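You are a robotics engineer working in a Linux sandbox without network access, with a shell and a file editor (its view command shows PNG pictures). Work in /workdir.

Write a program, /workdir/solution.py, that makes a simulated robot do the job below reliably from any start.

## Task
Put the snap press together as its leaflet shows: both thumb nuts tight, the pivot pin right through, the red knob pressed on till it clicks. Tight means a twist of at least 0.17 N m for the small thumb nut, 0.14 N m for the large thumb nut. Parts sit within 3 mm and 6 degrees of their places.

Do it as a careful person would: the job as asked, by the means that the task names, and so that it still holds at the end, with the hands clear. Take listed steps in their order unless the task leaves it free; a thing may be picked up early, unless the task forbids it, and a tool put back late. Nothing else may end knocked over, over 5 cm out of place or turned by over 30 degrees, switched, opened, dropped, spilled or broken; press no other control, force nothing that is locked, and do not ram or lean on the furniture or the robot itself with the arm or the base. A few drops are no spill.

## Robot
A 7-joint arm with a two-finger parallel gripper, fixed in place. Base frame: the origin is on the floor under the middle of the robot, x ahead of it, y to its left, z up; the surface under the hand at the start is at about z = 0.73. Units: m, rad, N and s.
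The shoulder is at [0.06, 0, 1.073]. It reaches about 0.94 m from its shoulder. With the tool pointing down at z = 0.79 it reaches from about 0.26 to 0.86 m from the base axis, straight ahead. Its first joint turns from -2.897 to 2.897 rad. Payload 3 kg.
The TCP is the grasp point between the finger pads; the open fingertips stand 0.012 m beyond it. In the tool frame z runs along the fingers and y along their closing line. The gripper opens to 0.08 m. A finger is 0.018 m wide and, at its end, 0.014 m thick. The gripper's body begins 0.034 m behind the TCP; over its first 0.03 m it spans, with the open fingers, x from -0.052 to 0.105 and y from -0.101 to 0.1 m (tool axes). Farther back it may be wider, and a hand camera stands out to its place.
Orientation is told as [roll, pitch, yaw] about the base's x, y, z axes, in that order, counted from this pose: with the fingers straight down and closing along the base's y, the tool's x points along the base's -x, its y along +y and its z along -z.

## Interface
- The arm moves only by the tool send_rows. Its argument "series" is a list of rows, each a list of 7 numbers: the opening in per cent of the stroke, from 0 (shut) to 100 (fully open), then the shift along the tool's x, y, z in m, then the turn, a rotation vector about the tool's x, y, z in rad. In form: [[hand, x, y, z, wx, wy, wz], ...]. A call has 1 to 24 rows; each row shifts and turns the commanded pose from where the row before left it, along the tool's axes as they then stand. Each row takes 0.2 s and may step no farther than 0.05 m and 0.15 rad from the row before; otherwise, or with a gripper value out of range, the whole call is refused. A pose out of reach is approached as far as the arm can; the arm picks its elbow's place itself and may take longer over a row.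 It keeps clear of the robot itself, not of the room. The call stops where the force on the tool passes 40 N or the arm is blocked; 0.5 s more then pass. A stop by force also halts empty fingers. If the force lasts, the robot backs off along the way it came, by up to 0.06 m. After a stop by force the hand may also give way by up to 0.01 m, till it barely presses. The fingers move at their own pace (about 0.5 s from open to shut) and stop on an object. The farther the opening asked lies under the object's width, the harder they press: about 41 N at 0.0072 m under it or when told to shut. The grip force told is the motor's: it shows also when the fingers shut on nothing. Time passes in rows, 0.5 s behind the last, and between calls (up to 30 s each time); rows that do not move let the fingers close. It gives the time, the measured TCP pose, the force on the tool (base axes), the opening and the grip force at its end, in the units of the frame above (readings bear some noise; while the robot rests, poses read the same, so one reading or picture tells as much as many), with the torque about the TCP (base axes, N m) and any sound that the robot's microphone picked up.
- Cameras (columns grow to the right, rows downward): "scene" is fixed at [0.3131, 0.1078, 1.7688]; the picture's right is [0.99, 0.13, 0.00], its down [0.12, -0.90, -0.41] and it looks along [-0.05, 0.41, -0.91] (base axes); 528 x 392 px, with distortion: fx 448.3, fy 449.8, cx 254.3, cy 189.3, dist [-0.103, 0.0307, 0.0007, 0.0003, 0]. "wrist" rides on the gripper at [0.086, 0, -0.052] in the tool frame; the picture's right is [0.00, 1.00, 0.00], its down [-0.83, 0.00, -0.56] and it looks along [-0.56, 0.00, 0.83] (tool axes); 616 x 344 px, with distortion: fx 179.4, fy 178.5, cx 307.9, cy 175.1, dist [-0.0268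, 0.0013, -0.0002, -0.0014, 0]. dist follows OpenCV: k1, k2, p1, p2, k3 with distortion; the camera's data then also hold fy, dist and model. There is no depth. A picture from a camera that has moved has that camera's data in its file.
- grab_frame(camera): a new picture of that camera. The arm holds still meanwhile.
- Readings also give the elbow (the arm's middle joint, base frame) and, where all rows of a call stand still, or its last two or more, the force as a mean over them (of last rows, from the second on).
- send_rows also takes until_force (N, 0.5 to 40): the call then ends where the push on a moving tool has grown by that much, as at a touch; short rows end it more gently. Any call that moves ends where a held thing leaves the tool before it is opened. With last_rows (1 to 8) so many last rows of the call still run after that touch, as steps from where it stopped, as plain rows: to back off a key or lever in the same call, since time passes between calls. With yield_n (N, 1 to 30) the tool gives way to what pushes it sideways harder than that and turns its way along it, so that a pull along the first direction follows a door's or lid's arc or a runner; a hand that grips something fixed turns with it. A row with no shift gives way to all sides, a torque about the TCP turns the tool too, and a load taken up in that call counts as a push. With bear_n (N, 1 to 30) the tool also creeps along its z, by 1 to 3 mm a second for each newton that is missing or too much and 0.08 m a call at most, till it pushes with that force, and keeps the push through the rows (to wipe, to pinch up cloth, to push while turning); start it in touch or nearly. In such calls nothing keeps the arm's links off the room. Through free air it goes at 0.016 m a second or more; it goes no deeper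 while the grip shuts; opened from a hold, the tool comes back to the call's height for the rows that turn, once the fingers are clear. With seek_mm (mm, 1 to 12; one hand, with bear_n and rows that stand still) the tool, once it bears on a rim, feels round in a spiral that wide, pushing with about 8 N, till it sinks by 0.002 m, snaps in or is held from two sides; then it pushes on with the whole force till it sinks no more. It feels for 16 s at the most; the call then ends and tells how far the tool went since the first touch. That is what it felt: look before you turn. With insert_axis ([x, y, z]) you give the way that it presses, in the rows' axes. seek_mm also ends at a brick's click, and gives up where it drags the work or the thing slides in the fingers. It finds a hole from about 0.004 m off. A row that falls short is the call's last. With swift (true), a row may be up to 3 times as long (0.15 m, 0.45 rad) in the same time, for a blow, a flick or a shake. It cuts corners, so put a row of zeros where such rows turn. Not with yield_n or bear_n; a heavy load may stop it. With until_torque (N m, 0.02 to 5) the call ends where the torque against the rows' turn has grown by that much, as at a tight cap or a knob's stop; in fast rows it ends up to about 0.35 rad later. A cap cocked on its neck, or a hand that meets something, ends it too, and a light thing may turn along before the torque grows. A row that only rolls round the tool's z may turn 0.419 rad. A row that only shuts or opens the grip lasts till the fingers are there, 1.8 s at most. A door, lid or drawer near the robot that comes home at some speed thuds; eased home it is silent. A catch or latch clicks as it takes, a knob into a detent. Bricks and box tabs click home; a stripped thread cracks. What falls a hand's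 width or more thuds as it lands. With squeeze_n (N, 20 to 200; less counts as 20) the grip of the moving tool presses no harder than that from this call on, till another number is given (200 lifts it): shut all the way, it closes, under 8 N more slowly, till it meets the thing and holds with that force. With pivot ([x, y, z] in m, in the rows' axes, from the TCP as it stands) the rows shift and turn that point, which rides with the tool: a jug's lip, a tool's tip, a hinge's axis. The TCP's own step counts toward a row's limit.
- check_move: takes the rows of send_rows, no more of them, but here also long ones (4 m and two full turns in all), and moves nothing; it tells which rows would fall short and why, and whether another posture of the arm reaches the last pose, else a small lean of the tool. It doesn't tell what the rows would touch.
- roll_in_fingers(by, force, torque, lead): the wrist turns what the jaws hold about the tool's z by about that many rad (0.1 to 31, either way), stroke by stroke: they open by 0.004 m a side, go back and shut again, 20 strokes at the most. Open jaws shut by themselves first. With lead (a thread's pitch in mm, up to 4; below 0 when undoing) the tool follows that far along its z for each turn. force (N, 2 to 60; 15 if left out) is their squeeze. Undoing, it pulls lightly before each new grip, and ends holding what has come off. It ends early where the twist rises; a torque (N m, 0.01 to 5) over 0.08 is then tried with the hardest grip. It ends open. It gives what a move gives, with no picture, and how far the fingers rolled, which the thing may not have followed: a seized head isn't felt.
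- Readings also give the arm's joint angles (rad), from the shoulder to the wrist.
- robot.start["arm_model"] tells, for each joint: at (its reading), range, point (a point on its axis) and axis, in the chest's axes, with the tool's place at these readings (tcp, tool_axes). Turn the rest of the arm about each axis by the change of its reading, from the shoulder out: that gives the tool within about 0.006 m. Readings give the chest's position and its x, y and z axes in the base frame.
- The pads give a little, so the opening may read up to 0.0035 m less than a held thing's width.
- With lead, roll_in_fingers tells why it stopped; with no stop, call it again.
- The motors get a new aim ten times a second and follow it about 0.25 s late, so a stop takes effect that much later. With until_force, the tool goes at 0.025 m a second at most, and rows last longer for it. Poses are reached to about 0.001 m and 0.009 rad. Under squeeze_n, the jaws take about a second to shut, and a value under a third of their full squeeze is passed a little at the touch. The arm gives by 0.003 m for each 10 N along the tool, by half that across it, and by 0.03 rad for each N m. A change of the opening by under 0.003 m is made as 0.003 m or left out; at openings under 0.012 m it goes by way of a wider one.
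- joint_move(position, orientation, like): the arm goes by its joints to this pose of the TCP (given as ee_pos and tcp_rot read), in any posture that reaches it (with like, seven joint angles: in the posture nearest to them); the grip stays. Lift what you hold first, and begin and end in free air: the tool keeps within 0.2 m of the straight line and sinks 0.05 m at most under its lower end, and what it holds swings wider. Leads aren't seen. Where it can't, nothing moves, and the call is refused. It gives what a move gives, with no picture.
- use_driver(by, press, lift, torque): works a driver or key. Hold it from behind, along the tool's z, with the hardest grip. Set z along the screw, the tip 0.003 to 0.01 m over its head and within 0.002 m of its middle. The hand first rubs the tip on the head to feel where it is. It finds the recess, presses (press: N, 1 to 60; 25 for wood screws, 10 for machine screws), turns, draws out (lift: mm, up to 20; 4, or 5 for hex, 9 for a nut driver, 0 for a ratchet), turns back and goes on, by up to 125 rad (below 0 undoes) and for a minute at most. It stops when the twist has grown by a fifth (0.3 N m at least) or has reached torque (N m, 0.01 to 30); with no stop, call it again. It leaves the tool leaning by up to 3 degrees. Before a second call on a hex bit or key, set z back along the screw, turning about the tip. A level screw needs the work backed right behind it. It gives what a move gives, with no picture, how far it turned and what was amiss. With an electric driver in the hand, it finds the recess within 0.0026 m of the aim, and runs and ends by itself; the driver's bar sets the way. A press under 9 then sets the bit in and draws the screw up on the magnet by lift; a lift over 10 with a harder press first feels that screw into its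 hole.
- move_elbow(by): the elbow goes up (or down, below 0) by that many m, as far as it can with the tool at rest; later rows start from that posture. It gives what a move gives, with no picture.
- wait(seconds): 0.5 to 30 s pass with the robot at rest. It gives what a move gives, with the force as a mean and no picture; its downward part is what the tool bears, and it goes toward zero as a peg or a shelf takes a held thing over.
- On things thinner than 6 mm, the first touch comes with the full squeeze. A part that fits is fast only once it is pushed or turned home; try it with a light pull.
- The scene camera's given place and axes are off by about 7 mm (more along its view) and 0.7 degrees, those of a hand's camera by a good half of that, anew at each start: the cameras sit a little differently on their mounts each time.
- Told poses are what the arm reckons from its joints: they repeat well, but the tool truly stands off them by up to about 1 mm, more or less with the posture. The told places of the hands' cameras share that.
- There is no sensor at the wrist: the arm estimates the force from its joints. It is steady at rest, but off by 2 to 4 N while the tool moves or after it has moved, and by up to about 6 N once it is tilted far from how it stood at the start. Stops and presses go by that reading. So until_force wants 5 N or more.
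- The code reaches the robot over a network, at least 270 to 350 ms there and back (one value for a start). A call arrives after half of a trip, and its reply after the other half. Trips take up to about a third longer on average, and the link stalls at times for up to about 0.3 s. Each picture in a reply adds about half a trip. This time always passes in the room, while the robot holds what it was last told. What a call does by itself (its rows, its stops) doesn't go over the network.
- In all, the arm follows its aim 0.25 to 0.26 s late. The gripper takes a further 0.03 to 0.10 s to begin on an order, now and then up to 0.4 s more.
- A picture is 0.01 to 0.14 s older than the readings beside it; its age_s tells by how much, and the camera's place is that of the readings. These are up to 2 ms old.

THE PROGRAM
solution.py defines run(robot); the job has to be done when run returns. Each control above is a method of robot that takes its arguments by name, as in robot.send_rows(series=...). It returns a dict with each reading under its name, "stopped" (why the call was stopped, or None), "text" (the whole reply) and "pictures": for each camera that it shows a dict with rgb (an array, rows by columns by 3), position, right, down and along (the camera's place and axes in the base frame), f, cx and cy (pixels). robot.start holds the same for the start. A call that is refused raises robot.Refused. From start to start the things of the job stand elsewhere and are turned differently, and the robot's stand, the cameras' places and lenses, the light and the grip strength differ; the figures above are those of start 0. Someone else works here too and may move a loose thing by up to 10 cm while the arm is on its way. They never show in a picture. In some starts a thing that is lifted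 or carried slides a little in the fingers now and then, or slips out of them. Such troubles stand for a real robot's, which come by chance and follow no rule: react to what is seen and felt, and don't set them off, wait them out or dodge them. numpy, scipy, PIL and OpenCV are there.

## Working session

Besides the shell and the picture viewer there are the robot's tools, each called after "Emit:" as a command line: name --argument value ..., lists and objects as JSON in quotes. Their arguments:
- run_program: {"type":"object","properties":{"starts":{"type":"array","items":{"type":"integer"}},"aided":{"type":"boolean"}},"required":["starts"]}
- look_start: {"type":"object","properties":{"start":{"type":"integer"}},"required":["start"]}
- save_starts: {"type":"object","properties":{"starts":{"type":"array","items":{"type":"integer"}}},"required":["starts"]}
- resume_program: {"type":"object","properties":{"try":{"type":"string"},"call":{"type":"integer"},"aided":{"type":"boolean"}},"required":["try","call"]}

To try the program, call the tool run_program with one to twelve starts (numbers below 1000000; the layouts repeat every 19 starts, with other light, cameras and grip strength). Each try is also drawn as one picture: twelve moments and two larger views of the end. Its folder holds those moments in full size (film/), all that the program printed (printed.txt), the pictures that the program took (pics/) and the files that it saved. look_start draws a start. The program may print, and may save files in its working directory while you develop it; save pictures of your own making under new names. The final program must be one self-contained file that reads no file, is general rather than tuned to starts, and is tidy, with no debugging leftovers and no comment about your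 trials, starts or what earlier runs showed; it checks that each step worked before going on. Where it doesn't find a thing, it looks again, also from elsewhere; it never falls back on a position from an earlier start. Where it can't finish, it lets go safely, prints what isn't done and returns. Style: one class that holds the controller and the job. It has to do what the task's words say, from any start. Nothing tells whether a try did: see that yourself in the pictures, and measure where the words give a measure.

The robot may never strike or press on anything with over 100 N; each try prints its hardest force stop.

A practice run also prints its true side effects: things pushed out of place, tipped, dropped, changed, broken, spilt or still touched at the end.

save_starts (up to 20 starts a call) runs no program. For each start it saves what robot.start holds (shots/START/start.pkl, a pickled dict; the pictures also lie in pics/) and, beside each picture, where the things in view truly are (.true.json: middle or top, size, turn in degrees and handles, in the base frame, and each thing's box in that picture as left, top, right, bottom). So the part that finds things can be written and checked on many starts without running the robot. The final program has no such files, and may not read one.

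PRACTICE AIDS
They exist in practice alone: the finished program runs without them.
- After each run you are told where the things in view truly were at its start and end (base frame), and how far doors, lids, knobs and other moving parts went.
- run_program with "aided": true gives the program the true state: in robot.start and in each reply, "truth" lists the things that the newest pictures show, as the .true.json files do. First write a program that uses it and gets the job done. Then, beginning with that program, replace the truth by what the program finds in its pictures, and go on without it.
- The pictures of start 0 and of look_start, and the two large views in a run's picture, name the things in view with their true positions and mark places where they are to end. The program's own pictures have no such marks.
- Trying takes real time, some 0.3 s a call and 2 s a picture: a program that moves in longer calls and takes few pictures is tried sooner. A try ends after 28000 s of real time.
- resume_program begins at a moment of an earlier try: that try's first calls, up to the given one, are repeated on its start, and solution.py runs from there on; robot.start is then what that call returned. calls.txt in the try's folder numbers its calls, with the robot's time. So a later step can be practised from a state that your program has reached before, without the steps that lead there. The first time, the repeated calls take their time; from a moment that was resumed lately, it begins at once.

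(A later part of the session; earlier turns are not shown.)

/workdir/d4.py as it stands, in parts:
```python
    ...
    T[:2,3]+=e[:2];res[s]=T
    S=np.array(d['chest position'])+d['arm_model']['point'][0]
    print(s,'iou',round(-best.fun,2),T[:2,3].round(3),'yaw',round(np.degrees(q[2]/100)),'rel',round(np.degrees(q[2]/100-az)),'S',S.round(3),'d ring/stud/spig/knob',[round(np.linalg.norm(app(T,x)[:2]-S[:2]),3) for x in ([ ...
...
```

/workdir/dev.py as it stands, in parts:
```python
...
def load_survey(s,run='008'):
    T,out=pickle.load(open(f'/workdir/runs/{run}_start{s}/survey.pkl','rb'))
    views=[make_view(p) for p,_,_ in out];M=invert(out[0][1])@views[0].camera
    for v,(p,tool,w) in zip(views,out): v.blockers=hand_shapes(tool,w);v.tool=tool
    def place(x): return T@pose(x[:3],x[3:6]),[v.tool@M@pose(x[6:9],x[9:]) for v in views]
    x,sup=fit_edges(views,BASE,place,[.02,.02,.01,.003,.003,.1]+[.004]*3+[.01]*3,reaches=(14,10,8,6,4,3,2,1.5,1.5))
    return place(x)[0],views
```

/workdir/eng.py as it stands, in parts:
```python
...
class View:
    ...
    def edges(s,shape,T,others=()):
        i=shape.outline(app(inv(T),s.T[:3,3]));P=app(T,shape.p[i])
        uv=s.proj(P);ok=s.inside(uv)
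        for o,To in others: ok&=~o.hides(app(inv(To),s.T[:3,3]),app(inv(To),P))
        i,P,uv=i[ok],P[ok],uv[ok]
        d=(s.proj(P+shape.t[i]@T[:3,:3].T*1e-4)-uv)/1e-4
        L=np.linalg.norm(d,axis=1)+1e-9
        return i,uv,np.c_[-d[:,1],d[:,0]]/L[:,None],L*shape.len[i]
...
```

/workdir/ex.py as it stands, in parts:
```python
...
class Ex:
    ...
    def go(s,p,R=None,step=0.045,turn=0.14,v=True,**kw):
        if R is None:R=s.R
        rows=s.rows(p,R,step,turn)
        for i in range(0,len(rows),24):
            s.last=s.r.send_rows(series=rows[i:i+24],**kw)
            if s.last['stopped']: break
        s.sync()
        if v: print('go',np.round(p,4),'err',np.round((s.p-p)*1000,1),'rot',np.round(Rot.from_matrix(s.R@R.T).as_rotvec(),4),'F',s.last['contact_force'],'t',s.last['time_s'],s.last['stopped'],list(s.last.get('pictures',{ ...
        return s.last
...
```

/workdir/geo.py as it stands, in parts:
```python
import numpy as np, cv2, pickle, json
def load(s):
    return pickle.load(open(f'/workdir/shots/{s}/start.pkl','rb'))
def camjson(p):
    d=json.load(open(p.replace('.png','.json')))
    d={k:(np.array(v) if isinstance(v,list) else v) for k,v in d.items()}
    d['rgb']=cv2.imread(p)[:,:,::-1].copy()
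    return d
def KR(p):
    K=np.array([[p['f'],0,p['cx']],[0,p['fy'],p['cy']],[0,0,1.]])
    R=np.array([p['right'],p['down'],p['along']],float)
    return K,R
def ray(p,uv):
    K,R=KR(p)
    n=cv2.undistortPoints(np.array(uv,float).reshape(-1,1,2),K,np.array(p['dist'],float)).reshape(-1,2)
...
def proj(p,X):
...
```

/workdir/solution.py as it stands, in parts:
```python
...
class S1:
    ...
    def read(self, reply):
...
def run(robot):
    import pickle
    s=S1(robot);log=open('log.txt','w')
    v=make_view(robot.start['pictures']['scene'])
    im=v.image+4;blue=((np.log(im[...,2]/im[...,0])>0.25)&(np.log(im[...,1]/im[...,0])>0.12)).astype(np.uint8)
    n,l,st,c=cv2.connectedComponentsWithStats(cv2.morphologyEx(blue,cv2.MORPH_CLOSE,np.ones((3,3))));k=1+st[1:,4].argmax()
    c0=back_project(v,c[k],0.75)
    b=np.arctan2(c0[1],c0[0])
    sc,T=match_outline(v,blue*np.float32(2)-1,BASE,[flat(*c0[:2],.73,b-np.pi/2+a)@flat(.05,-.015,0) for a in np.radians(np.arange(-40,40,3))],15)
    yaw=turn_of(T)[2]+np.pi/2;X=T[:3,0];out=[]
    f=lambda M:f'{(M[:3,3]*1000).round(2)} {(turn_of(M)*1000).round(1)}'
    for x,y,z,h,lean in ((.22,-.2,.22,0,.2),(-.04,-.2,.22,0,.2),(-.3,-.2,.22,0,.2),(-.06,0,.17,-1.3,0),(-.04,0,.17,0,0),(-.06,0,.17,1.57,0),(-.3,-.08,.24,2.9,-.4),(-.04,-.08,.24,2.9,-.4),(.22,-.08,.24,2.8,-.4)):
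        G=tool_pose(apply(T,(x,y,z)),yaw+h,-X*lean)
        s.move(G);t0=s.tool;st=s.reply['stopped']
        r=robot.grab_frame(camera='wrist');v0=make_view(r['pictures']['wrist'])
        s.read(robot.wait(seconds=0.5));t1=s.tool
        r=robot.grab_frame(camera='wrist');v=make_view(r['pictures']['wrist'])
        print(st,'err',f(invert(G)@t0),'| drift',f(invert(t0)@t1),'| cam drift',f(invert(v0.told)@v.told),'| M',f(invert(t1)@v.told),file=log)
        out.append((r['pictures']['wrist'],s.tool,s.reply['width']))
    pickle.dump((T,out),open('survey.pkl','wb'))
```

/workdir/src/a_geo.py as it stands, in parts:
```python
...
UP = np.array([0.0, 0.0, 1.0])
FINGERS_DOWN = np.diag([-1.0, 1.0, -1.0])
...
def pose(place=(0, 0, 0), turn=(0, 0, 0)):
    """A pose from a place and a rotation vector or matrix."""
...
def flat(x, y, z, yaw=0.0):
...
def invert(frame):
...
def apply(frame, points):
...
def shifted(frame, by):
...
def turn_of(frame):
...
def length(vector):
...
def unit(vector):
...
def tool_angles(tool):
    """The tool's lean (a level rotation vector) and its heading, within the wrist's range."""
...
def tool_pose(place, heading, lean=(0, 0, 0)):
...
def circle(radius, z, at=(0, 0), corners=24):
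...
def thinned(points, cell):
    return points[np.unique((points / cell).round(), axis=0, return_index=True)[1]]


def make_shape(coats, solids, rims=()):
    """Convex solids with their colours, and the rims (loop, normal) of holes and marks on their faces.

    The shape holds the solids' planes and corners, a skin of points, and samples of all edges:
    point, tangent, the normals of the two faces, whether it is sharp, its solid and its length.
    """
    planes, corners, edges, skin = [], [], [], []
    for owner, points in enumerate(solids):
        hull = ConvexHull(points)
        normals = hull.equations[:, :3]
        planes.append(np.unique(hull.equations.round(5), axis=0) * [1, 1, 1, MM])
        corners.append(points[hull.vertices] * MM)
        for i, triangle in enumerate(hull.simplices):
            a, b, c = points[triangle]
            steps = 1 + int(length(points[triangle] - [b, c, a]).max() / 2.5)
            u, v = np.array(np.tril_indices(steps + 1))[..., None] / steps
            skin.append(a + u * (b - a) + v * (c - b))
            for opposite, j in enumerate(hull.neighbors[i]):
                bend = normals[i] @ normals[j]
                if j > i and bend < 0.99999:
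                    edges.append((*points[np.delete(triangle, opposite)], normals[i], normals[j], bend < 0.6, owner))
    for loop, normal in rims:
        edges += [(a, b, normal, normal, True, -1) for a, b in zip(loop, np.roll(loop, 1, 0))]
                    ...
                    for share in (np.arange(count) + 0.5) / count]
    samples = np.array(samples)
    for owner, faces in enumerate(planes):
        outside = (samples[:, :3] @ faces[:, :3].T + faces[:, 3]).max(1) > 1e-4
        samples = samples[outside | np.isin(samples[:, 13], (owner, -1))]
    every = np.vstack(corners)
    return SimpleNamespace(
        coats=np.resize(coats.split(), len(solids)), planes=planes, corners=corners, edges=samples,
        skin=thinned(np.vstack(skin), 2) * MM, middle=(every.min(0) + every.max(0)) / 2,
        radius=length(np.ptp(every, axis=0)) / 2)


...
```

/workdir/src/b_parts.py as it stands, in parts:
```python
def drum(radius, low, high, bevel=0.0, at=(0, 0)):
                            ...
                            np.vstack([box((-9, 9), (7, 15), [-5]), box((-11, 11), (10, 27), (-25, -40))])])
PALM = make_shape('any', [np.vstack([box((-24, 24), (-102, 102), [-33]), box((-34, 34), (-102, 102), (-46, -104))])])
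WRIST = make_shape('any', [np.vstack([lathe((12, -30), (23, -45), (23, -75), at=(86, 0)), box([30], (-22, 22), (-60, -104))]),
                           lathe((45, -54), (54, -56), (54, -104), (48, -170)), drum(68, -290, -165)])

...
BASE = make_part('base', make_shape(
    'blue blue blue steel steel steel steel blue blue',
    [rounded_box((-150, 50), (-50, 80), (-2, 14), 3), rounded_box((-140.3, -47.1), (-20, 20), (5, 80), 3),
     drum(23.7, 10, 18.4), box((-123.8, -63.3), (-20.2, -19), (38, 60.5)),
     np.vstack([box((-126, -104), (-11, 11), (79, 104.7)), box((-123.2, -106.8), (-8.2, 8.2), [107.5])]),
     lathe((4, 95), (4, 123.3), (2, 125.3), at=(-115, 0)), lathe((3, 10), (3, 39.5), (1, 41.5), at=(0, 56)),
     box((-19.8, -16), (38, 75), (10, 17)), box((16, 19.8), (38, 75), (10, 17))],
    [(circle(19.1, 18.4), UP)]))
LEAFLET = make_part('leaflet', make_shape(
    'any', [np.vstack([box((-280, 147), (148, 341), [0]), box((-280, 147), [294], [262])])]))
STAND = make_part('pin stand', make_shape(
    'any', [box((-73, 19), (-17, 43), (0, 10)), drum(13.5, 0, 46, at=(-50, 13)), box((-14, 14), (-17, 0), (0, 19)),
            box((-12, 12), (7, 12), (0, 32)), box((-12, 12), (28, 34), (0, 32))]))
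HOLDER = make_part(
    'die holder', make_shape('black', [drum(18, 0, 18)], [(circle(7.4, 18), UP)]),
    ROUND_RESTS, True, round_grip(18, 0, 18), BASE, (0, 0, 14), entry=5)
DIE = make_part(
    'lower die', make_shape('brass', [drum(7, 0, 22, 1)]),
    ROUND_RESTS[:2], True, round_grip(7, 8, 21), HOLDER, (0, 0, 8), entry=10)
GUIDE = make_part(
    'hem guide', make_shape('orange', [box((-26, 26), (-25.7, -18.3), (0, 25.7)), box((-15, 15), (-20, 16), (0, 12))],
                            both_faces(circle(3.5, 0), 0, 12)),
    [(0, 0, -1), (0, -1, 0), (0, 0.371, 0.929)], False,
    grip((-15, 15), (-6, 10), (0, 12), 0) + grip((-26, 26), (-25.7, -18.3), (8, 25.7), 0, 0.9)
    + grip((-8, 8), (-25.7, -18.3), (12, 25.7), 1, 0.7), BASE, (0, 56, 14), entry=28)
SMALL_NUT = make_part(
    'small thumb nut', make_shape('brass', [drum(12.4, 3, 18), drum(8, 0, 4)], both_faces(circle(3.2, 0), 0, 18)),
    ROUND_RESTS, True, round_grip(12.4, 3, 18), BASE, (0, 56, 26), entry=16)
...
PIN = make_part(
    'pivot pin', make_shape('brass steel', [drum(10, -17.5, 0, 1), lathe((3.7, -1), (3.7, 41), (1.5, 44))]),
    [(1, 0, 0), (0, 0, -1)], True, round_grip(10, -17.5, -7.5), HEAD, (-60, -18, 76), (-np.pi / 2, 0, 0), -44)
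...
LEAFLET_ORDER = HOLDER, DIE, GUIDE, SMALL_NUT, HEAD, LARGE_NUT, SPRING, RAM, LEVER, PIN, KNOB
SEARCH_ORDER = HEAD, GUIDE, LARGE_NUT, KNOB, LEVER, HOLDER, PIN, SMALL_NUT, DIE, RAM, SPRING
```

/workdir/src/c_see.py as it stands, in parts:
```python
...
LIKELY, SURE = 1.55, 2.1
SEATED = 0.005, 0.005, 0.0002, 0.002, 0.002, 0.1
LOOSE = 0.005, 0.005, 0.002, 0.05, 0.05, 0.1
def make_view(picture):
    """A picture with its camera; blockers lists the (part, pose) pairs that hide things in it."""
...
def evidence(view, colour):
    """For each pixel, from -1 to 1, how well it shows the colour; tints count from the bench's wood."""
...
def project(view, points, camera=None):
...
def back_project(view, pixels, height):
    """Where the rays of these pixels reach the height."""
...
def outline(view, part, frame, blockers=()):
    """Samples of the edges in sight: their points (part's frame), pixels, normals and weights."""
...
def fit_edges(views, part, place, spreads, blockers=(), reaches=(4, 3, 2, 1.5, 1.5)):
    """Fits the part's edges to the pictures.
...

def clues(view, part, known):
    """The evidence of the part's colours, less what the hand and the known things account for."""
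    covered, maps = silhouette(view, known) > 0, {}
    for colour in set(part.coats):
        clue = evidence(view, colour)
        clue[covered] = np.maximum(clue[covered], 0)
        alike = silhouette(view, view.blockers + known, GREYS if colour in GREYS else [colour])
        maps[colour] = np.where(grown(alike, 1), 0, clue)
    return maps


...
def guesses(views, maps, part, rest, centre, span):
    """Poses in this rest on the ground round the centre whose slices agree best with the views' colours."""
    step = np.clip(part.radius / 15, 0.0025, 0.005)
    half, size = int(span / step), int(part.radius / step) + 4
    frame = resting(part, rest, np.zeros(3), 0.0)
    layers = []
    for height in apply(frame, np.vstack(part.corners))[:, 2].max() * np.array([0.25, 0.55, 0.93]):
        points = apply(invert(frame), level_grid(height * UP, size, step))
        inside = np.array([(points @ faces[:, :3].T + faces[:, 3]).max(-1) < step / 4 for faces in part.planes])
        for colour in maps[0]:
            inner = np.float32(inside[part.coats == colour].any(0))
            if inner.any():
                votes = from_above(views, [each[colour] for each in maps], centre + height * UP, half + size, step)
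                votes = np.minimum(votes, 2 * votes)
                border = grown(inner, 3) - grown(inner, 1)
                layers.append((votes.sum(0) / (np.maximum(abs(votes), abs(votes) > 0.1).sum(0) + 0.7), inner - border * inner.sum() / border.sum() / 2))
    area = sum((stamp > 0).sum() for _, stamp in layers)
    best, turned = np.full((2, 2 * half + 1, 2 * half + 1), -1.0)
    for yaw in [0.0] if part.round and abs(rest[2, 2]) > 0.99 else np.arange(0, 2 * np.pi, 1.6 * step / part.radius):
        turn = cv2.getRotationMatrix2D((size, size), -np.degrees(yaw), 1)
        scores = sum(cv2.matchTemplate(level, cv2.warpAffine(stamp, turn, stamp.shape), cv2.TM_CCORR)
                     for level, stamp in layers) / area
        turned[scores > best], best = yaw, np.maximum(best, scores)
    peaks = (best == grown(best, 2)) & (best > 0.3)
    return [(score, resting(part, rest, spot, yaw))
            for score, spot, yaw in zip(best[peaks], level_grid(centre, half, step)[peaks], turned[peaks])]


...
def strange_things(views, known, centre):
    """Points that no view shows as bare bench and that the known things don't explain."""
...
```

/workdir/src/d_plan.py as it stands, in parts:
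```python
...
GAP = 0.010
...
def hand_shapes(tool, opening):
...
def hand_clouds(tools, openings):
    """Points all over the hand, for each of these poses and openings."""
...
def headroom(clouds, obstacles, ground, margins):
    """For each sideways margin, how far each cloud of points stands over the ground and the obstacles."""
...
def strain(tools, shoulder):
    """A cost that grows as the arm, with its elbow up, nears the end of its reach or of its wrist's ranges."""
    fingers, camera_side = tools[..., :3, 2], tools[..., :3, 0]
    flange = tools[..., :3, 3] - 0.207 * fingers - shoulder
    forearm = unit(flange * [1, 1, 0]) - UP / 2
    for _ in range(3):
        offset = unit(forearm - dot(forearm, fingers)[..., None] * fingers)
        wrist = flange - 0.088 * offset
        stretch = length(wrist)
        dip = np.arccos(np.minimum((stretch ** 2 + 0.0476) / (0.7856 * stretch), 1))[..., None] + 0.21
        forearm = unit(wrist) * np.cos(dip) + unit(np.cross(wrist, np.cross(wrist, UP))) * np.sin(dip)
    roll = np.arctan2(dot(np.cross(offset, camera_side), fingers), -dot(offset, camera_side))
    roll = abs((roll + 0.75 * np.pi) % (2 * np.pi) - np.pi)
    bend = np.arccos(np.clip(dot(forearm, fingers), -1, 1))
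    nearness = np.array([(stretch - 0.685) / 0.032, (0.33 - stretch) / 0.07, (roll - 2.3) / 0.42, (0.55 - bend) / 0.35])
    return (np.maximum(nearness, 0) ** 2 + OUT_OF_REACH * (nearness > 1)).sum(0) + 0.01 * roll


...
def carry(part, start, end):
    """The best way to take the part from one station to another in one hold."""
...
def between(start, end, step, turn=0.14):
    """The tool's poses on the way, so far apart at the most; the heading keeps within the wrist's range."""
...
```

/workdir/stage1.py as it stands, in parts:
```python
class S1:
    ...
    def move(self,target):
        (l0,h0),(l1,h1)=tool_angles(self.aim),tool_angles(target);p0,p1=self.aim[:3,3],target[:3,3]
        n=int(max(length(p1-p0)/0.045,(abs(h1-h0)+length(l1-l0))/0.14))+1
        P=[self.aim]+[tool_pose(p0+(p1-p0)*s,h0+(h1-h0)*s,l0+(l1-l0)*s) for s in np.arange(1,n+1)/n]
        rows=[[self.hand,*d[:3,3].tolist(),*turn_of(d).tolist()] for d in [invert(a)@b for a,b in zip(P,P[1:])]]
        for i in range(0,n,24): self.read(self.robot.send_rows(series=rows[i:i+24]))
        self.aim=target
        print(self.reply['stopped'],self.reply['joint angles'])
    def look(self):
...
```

```bash
cd /workdir; python3 - <<'E'
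s=open('src/a_geo.py').read()
s=s.replace("    return points[np.unique((points / cell).round(), axis=0, return_index=True)[1]]","    return points[np.unique((points / cell).round() @ [1, 1e4, 1e8], return_index=True)[1]]")
s=s.replace("def make_shape(coats, solids, rims=()):","def make_shape(coats, solids, rims=(), grain=2.0):")
s=s.replace(".max() / 2.5)",".max() / grain)").replace("thinned(np.vstack(skin), 2)","thinned(np.vstack(skin), grain)")
open('src/a_geo.py','w').write(s)
s=open('src/b_parts.py').read()
s=s.replace("[294], [262])])]))","[294], [262])])], grain=4))").replace("drum(68, -290, -165)])","drum(68, -290, -165)], grain=6)").replace("(-46, -104))])])","(-46, -104))])], grain=4)").replace("    [(circle(19.1, 18.4), UP)]))","    [(circle(19.1, 18.4), UP)], grain=2.5))")
open('src/b_parts.py','w').write(s)
s=open('src/d_plan.py').read()
s=s.replace("(0.33 - stretch)","(0.3 - stretch)")
open('src/d_plan.py','w').write(s)
s=open('src/c_see.py').read()
s=s.replace('''def clues(''','''def close_up(part, frame, point, radius):
    """The part with only those of its edges that lie near the point."""
    near = length(apply(frame, part.edges[:, :3]) - point) < radius
    return SimpleNamespace(**{**vars(part), 'edges': part.edges[near]})


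def clues(''')
open('src/c_see.py','w').write(s)
E
cat > src/e_job.py <<'E'


# ---------------------------------------------------------------- the job

BENCH = 0.73
STROKE = 0.08
PARKING = 2.5
SURVEY = ((0.22, -0.2, 0.22, 0, 0.2), (-0.04, -0.2, 0.22, 0, 0.2), (-0.3, -0.2, 0.22, 0, 0.2),
          (-0.06, 0, 0.17, -1.3, 0), (-0.04, 0, 0.17, 0, 0), (-0.06, 0, 0.17, 1.57, 0),
          (-0.3, -0.08, 0.24, 2.9, -0.4), (-0.04, -0.08, 0.24, 2.9, -0.4), (0.22, -0.08, 0.24, 2.8, -0.4))


class PressBuilder:
    """Finds the parts with the cameras and fits them one by one. A setback is a RuntimeError."""

    def __init__(self, robot):
        self.robot = robot
        self.take_in(robot.start)
        self.shoulder = np.add(robot.start['chest position'], robot.start['arm_model']['point'][1])
        self.mount = invert(self.tool) @ make_view(robot.start['pictures']['wrist']).camera
        self.opening = STROKE
        self.ground = BENCH
        self.things = {}
        self.fitted = []
        self.clutter = np.zeros((0, 3))
        self.held, self.in_hand = None, None

    # ------------------------------------------------------------ what is where

    def place_of(self, part):
        return self.things[part.name][1]

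    def note(self, part, frame):
        self.things[part.name] = part, frame

    def others(self, *parts):
        return [(other, frame) for other, frame in self.things.values() if all(other is not part for part in parts)]

    def seat_of(self, part):
        return self.place_of(part.on) @ part.seat

    def obstacles(self, *without):
        return np.vstack([self.clutter] + [apply(frame, part.skin) for part, frame in self.others(*without)])

    # ------------------------------------------------------------ moving

    def take_in(self, reply):
        self.tool = pose(reply['ee_pos'], Rotation.from_euler('xyz', reply['tcp_rot']).as_matrix() @ FINGERS_DOWN)
        self.width, self.force = reply['width'], np.array(reply['contact_force'])
        return reply

    def follow(self, poses, **options):
        """Takes the tool through the poses; tells why it stopped on the way, if it did."""
        for first in range(0, len(poses), 24):
            path = [self.tool if first == 0 else poses[first - 1]] + poses[first:first + 24]
            steps = [invert(before) @ after for before, after in zip(path, path[1:])]
            rows = [[100 * self.opening / STROKE, *step[:3, 3].tolist(), *turn_of(step).tolist()] for step in steps]
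            stopped = self.take_in(self.robot.send_rows(series=rows, **options))['stopped']
            self.check_hold()
            if stopped:
                return stopped
        return None

    def check_hold(self):
        if self.held and self.width < self.held_width - 0.003:
            part, self.held = self.held, None
            self.lost_at = self.tool @ self.in_hand
            raise RuntimeError(f'the {part.name} slipped out of the fingers')

    def set_fingers(self, opening):
        self.opening = min(opening, STROKE)
        self.follow([self.tool] * 3)

    def settle(self, target):
        """Goes straight to the target through free air, and corrects till the tool is there."""
        for _ in range(5):
            miss = invert(self.tool) @ target
            if length(miss[:3, 3]) < 0.00025 and length(turn_of(miss)) < 0.004:
                return
            self.follow(between(self.tool, target, 0.02) + [target])
        if length(self.tool[:3, 3] - target[:3, 3]) > 0.002:
            raise RuntimeError('the arm does not get to its aim')

    def safe_height(self, poses):
        """The height of the tool at which the hand and its load clear everything near these poses."""
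        poses = np.array(poses)
        clouds = hand_clouds(poses, max(self.width, self.opening))
        if self.held:
            load = apply(self.in_hand, thinned(self.held.skin, 0.006))
            clouds = np.hstack([clouds, [apply(tool, load) for tool in poses]])
        return (poses[:, 2, 3] - headroom(clouds, self.obstacles(), self.ground, (0.006, 0.015))[1]).max() + 0.02

    def travel(self, target):
        """Goes up, across and down to the target."""
        height = max(self.safe_height([self.tool] + between(self.tool, target, 0.015, 0.1)), self.tool[2, 3], target[2, 3])
        corners = [self.tool] + [shifted(end, UP * (height - end[2, 3])) for end in (self.tool, target)] + [target]
        path = []
        for start, end, step in zip(corners, corners[1:], (0.025, 0.045, 0.03)):
            if not np.allclose(start, end, atol=0.001):
                path += between(start, end, step) + [end]
        stopped = self.follow(path)
        if stopped:
            raise RuntimeError(f'the way is blocked: {stopped}')

    def advance(self, target, step, force):
        """Goes straight to the target till something is touched; gives the distance that is left."""
        way = unit(target[:3, 3] - self.tool[:3, 3])
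        self.follow(between(self.tool, target, step) + [target], until_force=force)
        return (target[:3, 3] - self.tool[:3, 3]) @ way

    def rise(self, by):
        self.follow(between(self.tool, shifted(self.tool, by * UP), 0.015))

    # ------------------------------------------------------------ looking

    def look(self):
        self.take_in(self.robot.wait(seconds=0.5))
        self.check_hold()
        view = make_view(self.robot.grab_frame(camera='wrist')['pictures']['wrist'])
        view.tool, view.camera, view.blockers = self.tool, self.tool @ self.mount, hand_shapes(self.tool, self.width)
        return view

    def look_from(self, tool):
        self.travel(shifted(tool, UP * max(0, self.safe_height([tool]) - tool[2, 3])))
        return self.look()

    def look_over(self, press, stands=SURVEY):
        heading = turn_of(press)[2] + np.pi / 2
        return [self.look_from(tool_pose(apply(press, (x, y, z)), heading + turn, -lean * press[:3, 0]))
                for x, y, z, turn, lean in stands]

    def find_base(self):
        scene = make_view(self.robot.grab_frame(camera='scene')['pictures']['scene'])
        blue = cv2.morphologyEx(np.uint8(evidence(scene, 'blue') > 0), cv2.MORPH_OPEN, np.ones((3, 3)))
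        _, _, sizes, middles = cv2.connectedComponentsWithStats(blue)
        spots = back_project(scene, middles[np.argsort(-sizes[:, 4])[1:4]], BENCH + 0.02) if blue.any() else []
        for x, y, _ in [*spots, *(apply(flat(0, 0, 0, bearing), (0.7, 0, 0)) for bearing in (0.9, 0, -0.9))]:
            guess = flat(x, y, BENCH, np.arctan2(y, x) - np.pi / 2)
            merit, frame = search(self.look_over(guess, SURVEY[1:2]), BASE, [], [(guess[:3, 3], 0.25)])
            if merit > LIKELY:
                return frame
        raise RuntimeError('the base of the press is not in sight')

    def survey(self):
        """Measures the base and the camera's mount together, then finds all the rest."""
        guess = self.find_base()
        views = self.look_over(guess)

        def place(values):
            return guess @ pose(values[:3], values[3:6]), [view.tool @ self.mount @ pose(values[6:9], values[9:]) for view in views]

        values, support = fit_edges(views, BASE, place, [0.02, 0.02, 0.01, 0.003, 0.003, 0.1] + [0.004] * 3 + [0.01] * 3,
                                    reaches=(14, 10, 8, 6, 4, 3, 2, 1.5, 1.5))
        if support < 0.3:
            raise RuntimeError('the base of the press could not be measured')
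        press = place(values)[0]
        self.mount, self.ground = self.mount @ pose(values[6:9], values[9:]), press[2, 3] - 0.0005
        self.note(BASE, press)
        self.note(LEAFLET, fit_pose(views, LEAFLET, press, (0.02, 0.02, 1e-5, 1e-5, 1e-5, 0.05), self.others(), (12, 8, 5, 3, 2))[0])
        for part in SEARCH_ORDER:
            self.spot(part, views, apply(press, (-0.05, -0.05, 0)), 0.46)
        self.clutter = strange_things(views, self.others(), np.append(apply(press, (-0.05, -0.05, 0))[:2], self.ground))
        known = np.vstack([apply(frame, part.skin[::5]) for part, frame in self.others()])
        self.clutter = self.clutter[cKDTree(known[:, :2]).query(self.clutter[:, :2])[0] > 0.02]

    def spot(self, part, views, centre, span):
        """Searches the views for the part round the centre, and notes it if it is there."""
        centre = np.append(centre[:2], self.ground)
        areas = [(centre, span), (apply(self.place_of(BASE), (-0.05, 0.015, 0.014)), 0.1)]
        if part is PIN:
            areas.insert(1, (centre + 0.02 * UP, span))
        merit, frame = search(views, part, self.others(part), areas)
        if merit < LIKELY:
            return False
        self.note(part, frame)
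        if part is PIN and frame[2, 3] > self.ground + 0.025:
            self.note(STAND, flat(*frame[:2, 3], self.ground, np.arctan2(-frame[0, 2], frame[1, 2])))
        return True

    def track(self, part, views):
        """Corrects the pose of a loose part from close by."""
        frame, known = self.place_of(part), self.others(part)
        frame, support = fit_pose(views, part, frame, SEATED if frame[2, 2] > 0.998 else LOOSE, known, (4, 3, 2, 1.5, 1.5))
        colour = colour_fit(views[-1:], [clues(views[-1], part, known)], part, frame)
        if support + colour < 0.6:
            self.lost_at = self.things.pop(part.name)[1]
            raise RuntimeError(f'the {part.name} is not where it was')
        self.note(part, frame)
        return frame

    # ------------------------------------------------------------ handling

    def station(self, part, frame, obstacles):
        return station(part, frame, obstacles, self.ground, self.shoulder)

    def plan(self, part):
        obstacles = self.obstacles(part)
        return carry(part, self.station(part, self.place_of(part), obstacles), self.station(part, self.seat_of(part), obstacles))

    def pick(self, part, route):
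        self.opening = route.width + GAP
        self.travel(shifted(self.place_of(part) @ route.hold, 0.04 * UP))
        views = [self.look()]
        grasp = self.track(part, views) @ route.hold
        self.settle(shifted(grasp, 0.025 * UP))
        if self.advance(grasp, 0.004, 7) > 0.002:
            raise RuntimeError(f'something is in the way of the fingers at the {part.name}')
        views.append(self.look())
        self.settle(self.track(part, views) @ route.hold)
        self.set_fingers(0)
        if abs(self.width - route.width) > 0.004:
            raise RuntimeError(f'the {part.name} is not gripped as meant')
        self.held, self.held_width, self.in_hand = part, self.width, invert(route.hold)
        del self.things[part.name]
        self.rise(0.03)

    def measure_hold(self, view):
        frame, support = fit_pose([view], self.held, self.tool @ self.in_hand, (0.0003, 0.0005, 0.002, 0.003, 0.02, 0.003),
                                  self.others(), (4, 3, 2, 1.5, 1.5), self.tool[:3, :3])
        self.in_hand = invert(self.tool) @ frame

    def aim(self, part, spin):
        """Measures the held part and its seat in one picture; gives the pose of the tool with the part home."""
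        view = self.look()
        self.measure_hold(view)
        frame = self.place_of(part.on)
        near = close_up(part.on, frame, self.seat_of(part)[:3, 3], 0.07)
        frame, support = fit_pose([view], near, frame, (0.0015, 0.0015, 0.0005, 0.001, 0.001, 0.003),
                                  self.others(part.on) + [(part, self.tool @ self.in_hand)])
        return frame @ part.seat @ spin @ invert(self.in_hand)

    def insert(self, part, route):
        seat = self.seat_of(part)
        spin, out = invert(seat) @ route.goal, seat[:3, 2] * (-1 if part.entry < 0 else 1)
        entry = abs(part.entry)
        self.travel(shifted(route.goal @ invert(self.in_hand), out * (entry + 0.025)))
        self.settle(shifted(self.aim(part, spin), out * (entry + 0.008)))
        home = self.aim(part, spin)
        self.settle(shifted(home, out * (entry + 0.003)))
        left = self.advance(shifted(home, -0.002 * out), 0.002, 8) - 0.002
        return home, out, left

    def let_go(self):
        part, self.held = self.held, None
        self.note(part, self.tool @ self.in_hand)
        self.set_fingers(self.held_width + GAP)
        self.rise(0.035)
E
cat > tail.py <<'E'


# ================================================================ development only
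import os, pickle, time, functools
np.set_printoptions(precision=2, suppress=True, linewidth=170)
LOG = open('log.txt', 'w'); TILES = []; ME = [None]; NCALL = [0]
ALL = {p.name: p for p in (BASE, LEAFLET, STAND, *LEAFLET_ORDER)}
def log(*a): print(*a, file=LOG, flush=True)
def fmt(M): return f'{(M[:3,3]*1000).round(2)}{np.degrees(turn_of(M)).round(1)}'
def inp(M):
    me = ME[0]
    return fmt(invert(me.place_of(BASE)) @ M) if me and 'base' in me.things else fmt(M)
def tile(view, items, text, size=300):
    px = np.vstack([project(view, apply(F, S.edges[:, :3])) for S, F in items[:1]])
    if not len(px): return
    lo = np.maximum(px.min(0) - 14, 0).astype(int); hi = np.minimum(px.max(0) + 14, view.image.shape[1::-1]).astype(int)
    im = np.clip(view.image[lo[1]:hi[1], lo[0]:hi[0], ::-1] * 1.3, 0, 255).astype(np.uint8)
    if im.size == 0: return
    k = size / max(im.shape[:2]); im = cv2.resize(im, None, fx=k, fy=k, interpolation=cv2.INTER_CUBIC)
    for p in outline(view, *items[0], items[1:])[1]:
        q = (p - lo + .5) * k - .5; cv2.circle(im, (int(q[0] * 8), int(q[1] * 8)), 5, (255, 0, 255), -1, cv2.LINE_AA, 3)
    out = np.zeros((size, size, 3), np.uint8); out[:min(size, im.shape[0]), :min(size, im.shape[1])] = im[:size, :size]
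    cv2.putText(out, text, (2, 12), 0, 0.42, (0, 255, 255), 1); os.makedirs('tiles', exist_ok=True)
    TILES.append(0); cv2.imwrite(f'tile_{NCALL[0]:04d}_{len(TILES):03d}.jpg', out)
_fit_pose, _search, _colour_fit, _fit_edges = fit_pose, search, colour_fit, fit_edges; QUIET = [0]
def fit_pose(views, part, frame, spreads, known=(), *a, **k):
    F, s = _fit_pose(views, part, frame, spreads, known, *a, **k)
    if not QUIET[0]:
        T = ME[0].tool[:3, :3]; d = (apply(F, part.middle) - apply(frame, part.middle)) @ T * 1000
        r = np.degrees(turn_of(F @ invert(frame)) @ T)
        log(f'    fit {part.name} s={s:.2f} d(tool)={d} r={r.round(1)} -> {inp(F)}')
        tile(views[-1], [(part, F), *known], f'{NCALL[0]} {part.name} {s:.2f}')
    return F, s
def colour_fit(*a):
    c = _colour_fit(*a)
    if not QUIET[0]: log(f'    colour {c:.2f}')
    return c
def search(views, part, known, areas):
    QUIET[0] += 1; t = time.process_time(); m, F = _search(views, part, known, areas); QUIET[0] -= 1
    log(f'    search {part.name} {m:.2f} {inp(F) if F is not None else None} {time.process_time()-t:.1f}s'); return m, F
class Spy:
    def __init__(s, robot): s.robot = robot; s.start = robot.start; s.Refused = robot.Refused
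    def __getattr__(s, name):
        def call(**k):
            NCALL[0] += 1
            try: r = getattr(s.robot, name)(**k)
            except Exception as e: log('  REFUSED', name, str(e)[:300]); raise
            if name == 'grab_frame':
                return r
            o = {a: b for a, b in k.items() if a != 'series'}
            if 'ee_pos' in r and name != 'wait':
                T = pose(r['ee_pos'], Rotation.from_euler('xyz', r['tcp_rot']).as_matrix() @ FINGERS_DOWN)
                me = ME[0]; P = invert(me.place_of(BASE)) if me and 'base' in me.things else np.eye(4)
                odd = [l for l in r['text'].split('\n') if l.split(':')[0] not in ('time_s','ee_pos','tcp_rot','contact_force','torque','width','finger_force','joint angles','elbow','chest position','chest axes')]
                log(f"  #{NCALL[0]} t{r['time_s']:.0f} {name if name != 'send_rows' else len(k['series'])} {o or ''} p={apply(P, T[:3,3])*1000} F={(P[:3,:3] @ r['contact_force']).round(1)} Tz={r['torque'][2]:.2f} w={r['width']*1000:.1f} {r['stopped'] or ''} {' '.join(odd)[:400] if (r['stopped'] or name != 'send_rows' or 'seek_mm' in o or len(odd) > 1) else ''}")
            return r
        return call
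def state(me):
    d = {k: v for k, v in vars(me).items() if k != 'robot'}
    d['things'] = {n: f for n, (p, f) in me.things.items()}; d['held'] = me.held and me.held.name
    return d
def save(me, label):
    pickle.dump((NCALL[0], state(me)), open(f'state_{NCALL[0]:04d}.pkl', 'wb')); log(f'== {label} state {NCALL[0]}')
def restore(me, blob):
    NCALL[0], d = pickle.loads(blob); vars(me).update(d)
    me.things = {n: (ALL[n], f) for n, f in d['things'].items()}; me.held = d['held'] and ALL[d['held']]
def wrap(name):
    f = getattr(PressBuilder, name)
    @functools.wraps(f)
    def g(me, *a, **k):
        t = time.process_time(); label = name + ' ' + ' '.join(getattr(x, 'name', '') for x in a)
        if name in SAVED: save(me, label)
        try: r = f(me, *a, **k)
        except RuntimeError as e: log(' !!', label, e); raise
        if hasattr(r, 'hold'):
            l = np.degrees(length(tool_angles(r.goal @ r.hold)[0])); h = np.degrees(tool_angles(invert(me.place_of(BASE)) @ r.goal @ r.hold)[1]) - 90
            log(f' {label}: cost {r.cost:.2f} w{r.width*1000:.0f} hold {r.hold[:3,3]*1000} goal {inp(r.goal)} lean {l:.0f} heading {h:.0f} ({time.process_time()-t:.1f}s)')
        return r
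    setattr(PressBuilder, name, g)
SAVED = 'pick', 'insert', 'tighten', 'fit', 'find'
for _n in SAVED + ('plan', 'parking'):
    if hasattr(PressBuilder, _n): wrap(_n)
def begin(robot):
    me = ME[0] = PressBuilder.__new__(PressBuilder)
    if BLOB: me.robot = Spy(robot); restore(me, BLOB); me.take_in(robot.start)
    else: me.__init__(Spy(robot))
    return me
E
cat > mk.py <<'E'
import sys,glob
# mk.py experiment.py [state.pkl]   |   mk.py final
s=''.join(open(f).read() for f in sorted(glob.glob('/workdir/src/*.py')))
if sys.argv[1]!='final':
    s+=open('/workdir/tail.py').read()+'BLOB = %r\n'%(open(sys.argv[2],'rb').read() if len(sys.argv)>2 else None)+open(sys.argv[1]).read()
open('/workdir/solution.py','w').write(s);compile(s,'s','exec')
E
cat > x1.py <<'E'
def run(robot):
    me = begin(robot)
    me.survey()
    for part in (HOLDER, DIE, GUIDE, SMALL_NUT):
        route = me.plan(part)
        me.pick(part, route)
        home, out, left = me.insert(part, route)
        log('LEFT', part.name, left * 1000, fmt(invert(home) @ me.tool))
        if part is SMALL_NUT: break
        me.let_go()
        fit_pose([me.look()], part, me.place_of(part), LOOSE, me.others(part))
    save(me, 'end')
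E
python3 mk.py x1.py; cat > t7.py <<'E'
import time;t=time.time()
exec(open('dev.py').read());print('import',time.time()-t)
for s in (0,3,9):
    F,views=load_survey(s)
    t=time.time();m,f=search(views[1:2],BASE,[],[(np.append(apply(F,(-.03,.02,0))[:2],.73),.25)]);print(s,m,(invert(F)@f)[:3,3]*1000,np.degrees(turn_of(invert(F)@f)),time.time()-t)
for s in range(19):
    st=pickle.load(open(f'shots/{s}/start.pkl','rb'));scene=make_view(st['pictures']['scene'])
    blue = cv2.morphologyEx(np.uint8(evidence(scene, 'blue') > 0), cv2.MORPH_OPEN, np.ones((3, 3)))
    _, _, sizes, middles = cv2.connectedComponentsWithStats(blue);o=np.argsort(-sizes[:, 4])[1:4]
    print(s,sizes[o,4],back_project(scene,middles[o],.75)[0],end=' | ')
print(pickle.load(open('bases.pkl','rb')).__class__)
E
python3 t7.py
```

```text
import 2.5641586780548096
0 0.7994717429035213 [-102.9   -46.41    1.64] [ -0.09   0.03 177.58] 1.4984540939331055
3 0.9848039330221942 [ 80.79 -23.42   2.54] [ 0.1  -0.07 -1.05] 1.5831658840179443
9 1.0209521039041736 [-28.94 -37.37   1.22] [ -0.07  -0.   -92.69] 1.634403944015503
0 [3587 1024  489] [0.47 0.58 0.75] | 1 [4246 1159  504] [0.69 0.01 0.75] | 2 [2426  672  282] [ 0.69 -0.01  0.75] | 3 [3071  869  338] [0.52 0.58 0.75] | 4 [2657  817  339] [0.59 0.51 0.75] | 5 [3455  859  317] [0.69 0.1  0.75] | 6 [2964  796  339] [0.5  0.56 0.75] | 7 [3564 1056  389] [0.46 0.6  0.75] | 8 [4034 1153  524] [ 0.74 -0.02  0.75] | 9 [4063 1116  509] [0.69 0.02 0.75] | 10 [3482 1010  335] [0.5  0.54 0.75] | 11 [3608  845  399] [0.52 0.5  0.75] | 12 [3880 1195  431] [ 0.68 -0.01  0.75] | 13 [3807 1074  474] [0.56 0.46 0.75] | 14 [2704  764  296] [0.61 0.5  0.75] | 15 [3603  710  442] [0.44 0.58 0.75] | 16 [2449  723  237] [0.48 0.56 0.75] | 17 [4556 1160  509] [0.58 0.54 0.75] |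 18 [3433  862  403] [0.5  0.55 0.75] | <class 'dict'>
```

```bash
cd /workdir; python3 - <<'E'
s=open('src/c_see.py').read()
s=s.replace("    for height in apply(frame, np.vstack(part.corners))[:, 2].max() * np.array([0.25, 0.55, 0.93]):\n","    top = apply(frame, np.vstack(part.corners))[:, 2].max()\n    for height in (min(0.25 * top, 0.012), 0.55 * top, 0.93 * top):\n")
open('src/c_see.py','w').write(s)
E
cat > t7.py <<'E'
exec(open('dev.py').read())
B=pickle.load(open('bases.pkl','rb'));print(B[0])
for s in (0,3,4,9,13,17):
    F,views=load_survey(s)
    t=time.time();m,f=search(views[1:2],BASE,[],[(np.append(apply(F,(-.03,.02,0))[:2],.73),.25)]);print(s,'%.2f'%m,(invert(F)@f)[:3,3]*1000,np.degrees(turn_of(invert(F)@f)),'%.1f'%(time.time()-t))
for s in range(19):
    st=pickle.load(open(f'shots/{s}/start.pkl','rb'));scene=make_view(st['pictures']['scene'])
    t=time.time();m,f=search([scene],BASE,[],[(np.array([.55,.25,.73]),.55)]);print(s,'%.2f'%m,f[:3,3],np.degrees(turn_of(f))[2].round(),'%.1f'%(time.time()-t),end=' | ')
E
python3 t7.py
```

```text
[[ 0.7   0.72  0.    0.49]
 [-0.72  0.7   0.    0.54]
 [ 0.    0.    1.    0.73]
 [ 0.    0.    0.    1.  ]]
0 2.19 [ 0.33 -0.86  1.51] [-0.03 -0.05  0.07] 0.6
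3 2.09 [ 0.51 -1.05  2.2 ] [ 0.09 -0.06 -0.03] 0.6
4 2.14 [ 0.16 -0.19  0.87] [-0.02 -0.    0.12] 0.6
9 2.27 [ 0.34 -0.93  0.96] [-0.06  0.04  0.16] 0.6
13 2.29 [-0.17 -0.3   0.62] [-0.06 -0.02  0.23] 0.6
17 2.27 [ 0.57 -0.72  1.52] [-0.02 -0.08  0.07] 0.6
0 2.25 [0.5  0.54 0.73] -46.0 1.4 | 1 2.03 [ 0.68 -0.04  0.73] -90.0 1.4 | 2 2.11 [ 0.68 -0.07  0.73] -90.0 1.3 | 3 2.22 [0.55 0.54 0.73] -45.0 1.3 | 4 2.17 [0.62 0.47 0.73] -45.0 1.7 | 5 2.34 [0.68 0.05 0.73] -90.0 1.3 | 6 2.24 [0.52 0.52 0.73] -45.0 1.7 | 7 2.22 [0.49 0.56 0.73] -46.0 1.4 | 8 2.29 [ 0.72 -0.06  0.73] -90.0 1.3 | 9 2.34 [ 0.68 -0.02  0.73] -90.0 1.2 | 10 2.16 [0.53 0.5  0.73] -45.0 1.2 | 11 2.33 [0.55 0.46 0.73] -45.0 1.3 | 12 2.09 [ 0.67 -0.06  0.73] -90.0 1.3 | 13 2.29 [0.59 0.42 0.73] -44.0 1.3 | 14 2.10 [0.63 0.46 0.73] -46.0 1.3 | 15 2.17 [0.46 0.54 0.73] -45.0 1.3 | 16 2.06 [0.51 0.51 0.73] -44.0 1.5 | 17 2.28 [0.6  0.5  0.73] -45.0 1.3 | 18 2.30 [0.52 0.51 0.73] -45.0 2.4 | 
```

```bash
cd /workdir; python3 - <<'E'
s=open('src/e_job.py').read()
a=s.index("    def find_base(self):");b=s.index("    def survey(self):")
s=s[:a]+'''    def find_base(self):
        """The rough pose of the base, from the scene camera or else from the hand's camera."""
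        scene = make_view(self.robot.grab_frame(camera='scene')['pictures']['scene'])
        merit, frame = search([scene], BASE, [], [(np.array([0.4, 0, BENCH]), 0.85)])
        for bearing in (0, 0.5, 1, -0.5, -1):
            if merit < LIKELY:
                ahead = flat(0, 0, BENCH, bearing)
                view = self.look_from(tool_pose(apply(ahead, (0.48, 0, 0.3)), bearing, -0.2 * np.cross(ahead[:3, 0], UP) * -1))
                merit, frame = search([view], BASE, [], [(apply(ahead, (0.65, 0, 0)), 0.3)])
        if merit < LIKELY:
            raise RuntimeError('the base of the press is not in sight')
        return frame

'''.replace("-0.2 * np.cross(ahead[:3, 0], UP) * -1","-0.2 * ahead[:3, 1]")+s[b:]
open('src/e_job.py','w').write(s)
E
python3 mk.py x1.py
```

```text
(no output)
```

Emit:
run_program --starts '[1,12]'

```text
start 1: the program ran to its end; ended at 270 s after 169 calls; force stops 0; side effects: sp guide nut is still touched; picture: runs/009_start1/film.png
truly, at the start (base frame, m): die holder middle [0.717, 0.227, 0.74], turned 112.0 degrees; lower die middle [0.495, 0.02, 0.741], turned -108.0 degrees; hem guide middle [0.547, 0.121, 0.743], turned -173.0 degrees; press head middle [0.599, 0.418, 0.774], turned 24.0 degrees; return spring middle [0.77, -0.131, 0.743], turned 149.0 degrees; press ram middle [0.586, -0.271, 0.772], turned 3.0 degrees; press lever middle [0.589, -0.14, 0.745], turned -76.0 degrees; pivot pin middle [0.685, -0.293, 0.76], turned -106.0 degrees; small thumb nut middle [0.548, 0.196, 0.739], turned -113.0 degrees; large thumb nut middle [0.555, 0.013, 0.739], turned 112.0 degrees; palm knob middle [0.442, -0.212, 0.743], turned -117.0 degrees; cone holder middle [0.535, -0.46, 0.75], turned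 -90.0 degrees; cone holder middle [0.535, -0.528, 0.75], turned -90.0 degrees; cone holder middle [0.535, -0.596, 0.75], turned -90.0 degrees; cone seat middle [0.635, -0.49, 0.735], turned -90.0 degrees; cone seat middle [0.68, -0.412, 0.735], turned -90.0 degrees
truly, at the end (base frame, m): die holder middle [0.677, -0.046, 0.758], turned 144.0 degrees; lower die middle [0.681, -0.051, 0.772], turned -152.0 degrees; hem guide middle [0.729, -0.082, 0.752], turned -85.0 degrees; press head middle [0.599, 0.418, 0.774], turned 24.0 degrees; return spring middle [0.77, -0.131, 0.743], turned 149.0 degrees; press ram middle [0.586, -0.271, 0.772], turned 3.0 degrees; press lever middle [0.589, -0.14, 0.745], turned -76.0 degrees; pivot pin middle [0.685, -0.293, 0.76], turned -106.0 degrees; small thumb nut middle [0.731, -0.038, 0.774], turned 22.0 degrees; large thumb nut middle [0.555, 0.013, 0.739], turned 112.0 degrees; snap press leaflet middle [0.918, 0.01, 0.863], turned -90.0 degrees; tool stand middle [0.691, -0.268, 0.753], turned -106.0 degrees; cone seat middle [0.77, -0.412, 0.735], turned -90.0 degrees; cone seat middle [0.68, -0.412, 0.735], turned -90.0 degrees

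start 12: the program ran to its end; ended at 280 s after 173 calls; force stops 0; side effects: sp guide nut is still touched; picture: runs/009_start12/film.png
truly, at the start (base frame, m): die holder middle [0.525, 0.03, 0.74], turned 118.0 degrees; lower die middle [0.51, 0.224, 0.741], turned -57.0 degrees; hem guide middle [0.497, 0.113, 0.743], turned -83.0 degrees; press head middle [0.692, 0.258, 0.774], turned -69.0 degrees; return spring middle [0.582, 0.047, 0.743], turned -129.0 degrees; press ram middle [0.579, -0.197, 0.772], turned 53.0 degrees; press lever middle [0.503, -0.278, 0.745], turned 176.0 degrees; pivot pin middle [0.676, -0.291, 0.76], turned -107.0 degrees; small thumb nut middle [0.58, 0.166, 0.739], turned 65.0 degrees; large thumb nut middle [0.492, -0.131, 0.739], turned 29.0 degrees; palm knob middle [0.652, -0.154, 0.743], turned -1.0 degrees; tool stand middle [0.684, -0.266, 0.753], turned -107.0 degrees
truly, at the end (base frame, m): die holder middle [0.675, -0.065, 0.754], turned 54.0 degrees; lower die middle [0.675, -0.065, 0.764], turned -147.0 degrees; hem guide middle [0.726, -0.065, 0.757], turned -90.0 degrees; press head middle [0.692, 0.258, 0.774], turned -69.0 degrees; return spring middle [0.582, 0.047, 0.743], turned -129.0 degrees; pivot pin middle [0.676, -0.291, 0.76], turned -107.0 degrees; small thumb nut middle [0.731, -0.065, 0.771], turned -12.0 degrees; large thumb nut middle [0.492, -0.131, 0.739], turned 29.0 degrees; palm knob middle [0.652, -0.154, 0.743], turned -1.0 degrees; snap press leaflet middle [0.919, -0.035, 0.863], turned -94.0 degrees; tool stand middle [0.684, -0.266, 0.753], turned -107.0 degrees; cone seat middle [0.77, -0.462, 0.735], turned -90.0 degrees; cone seat middle [0.68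, -0.462, 0.735], turned -90.0 degrees
```

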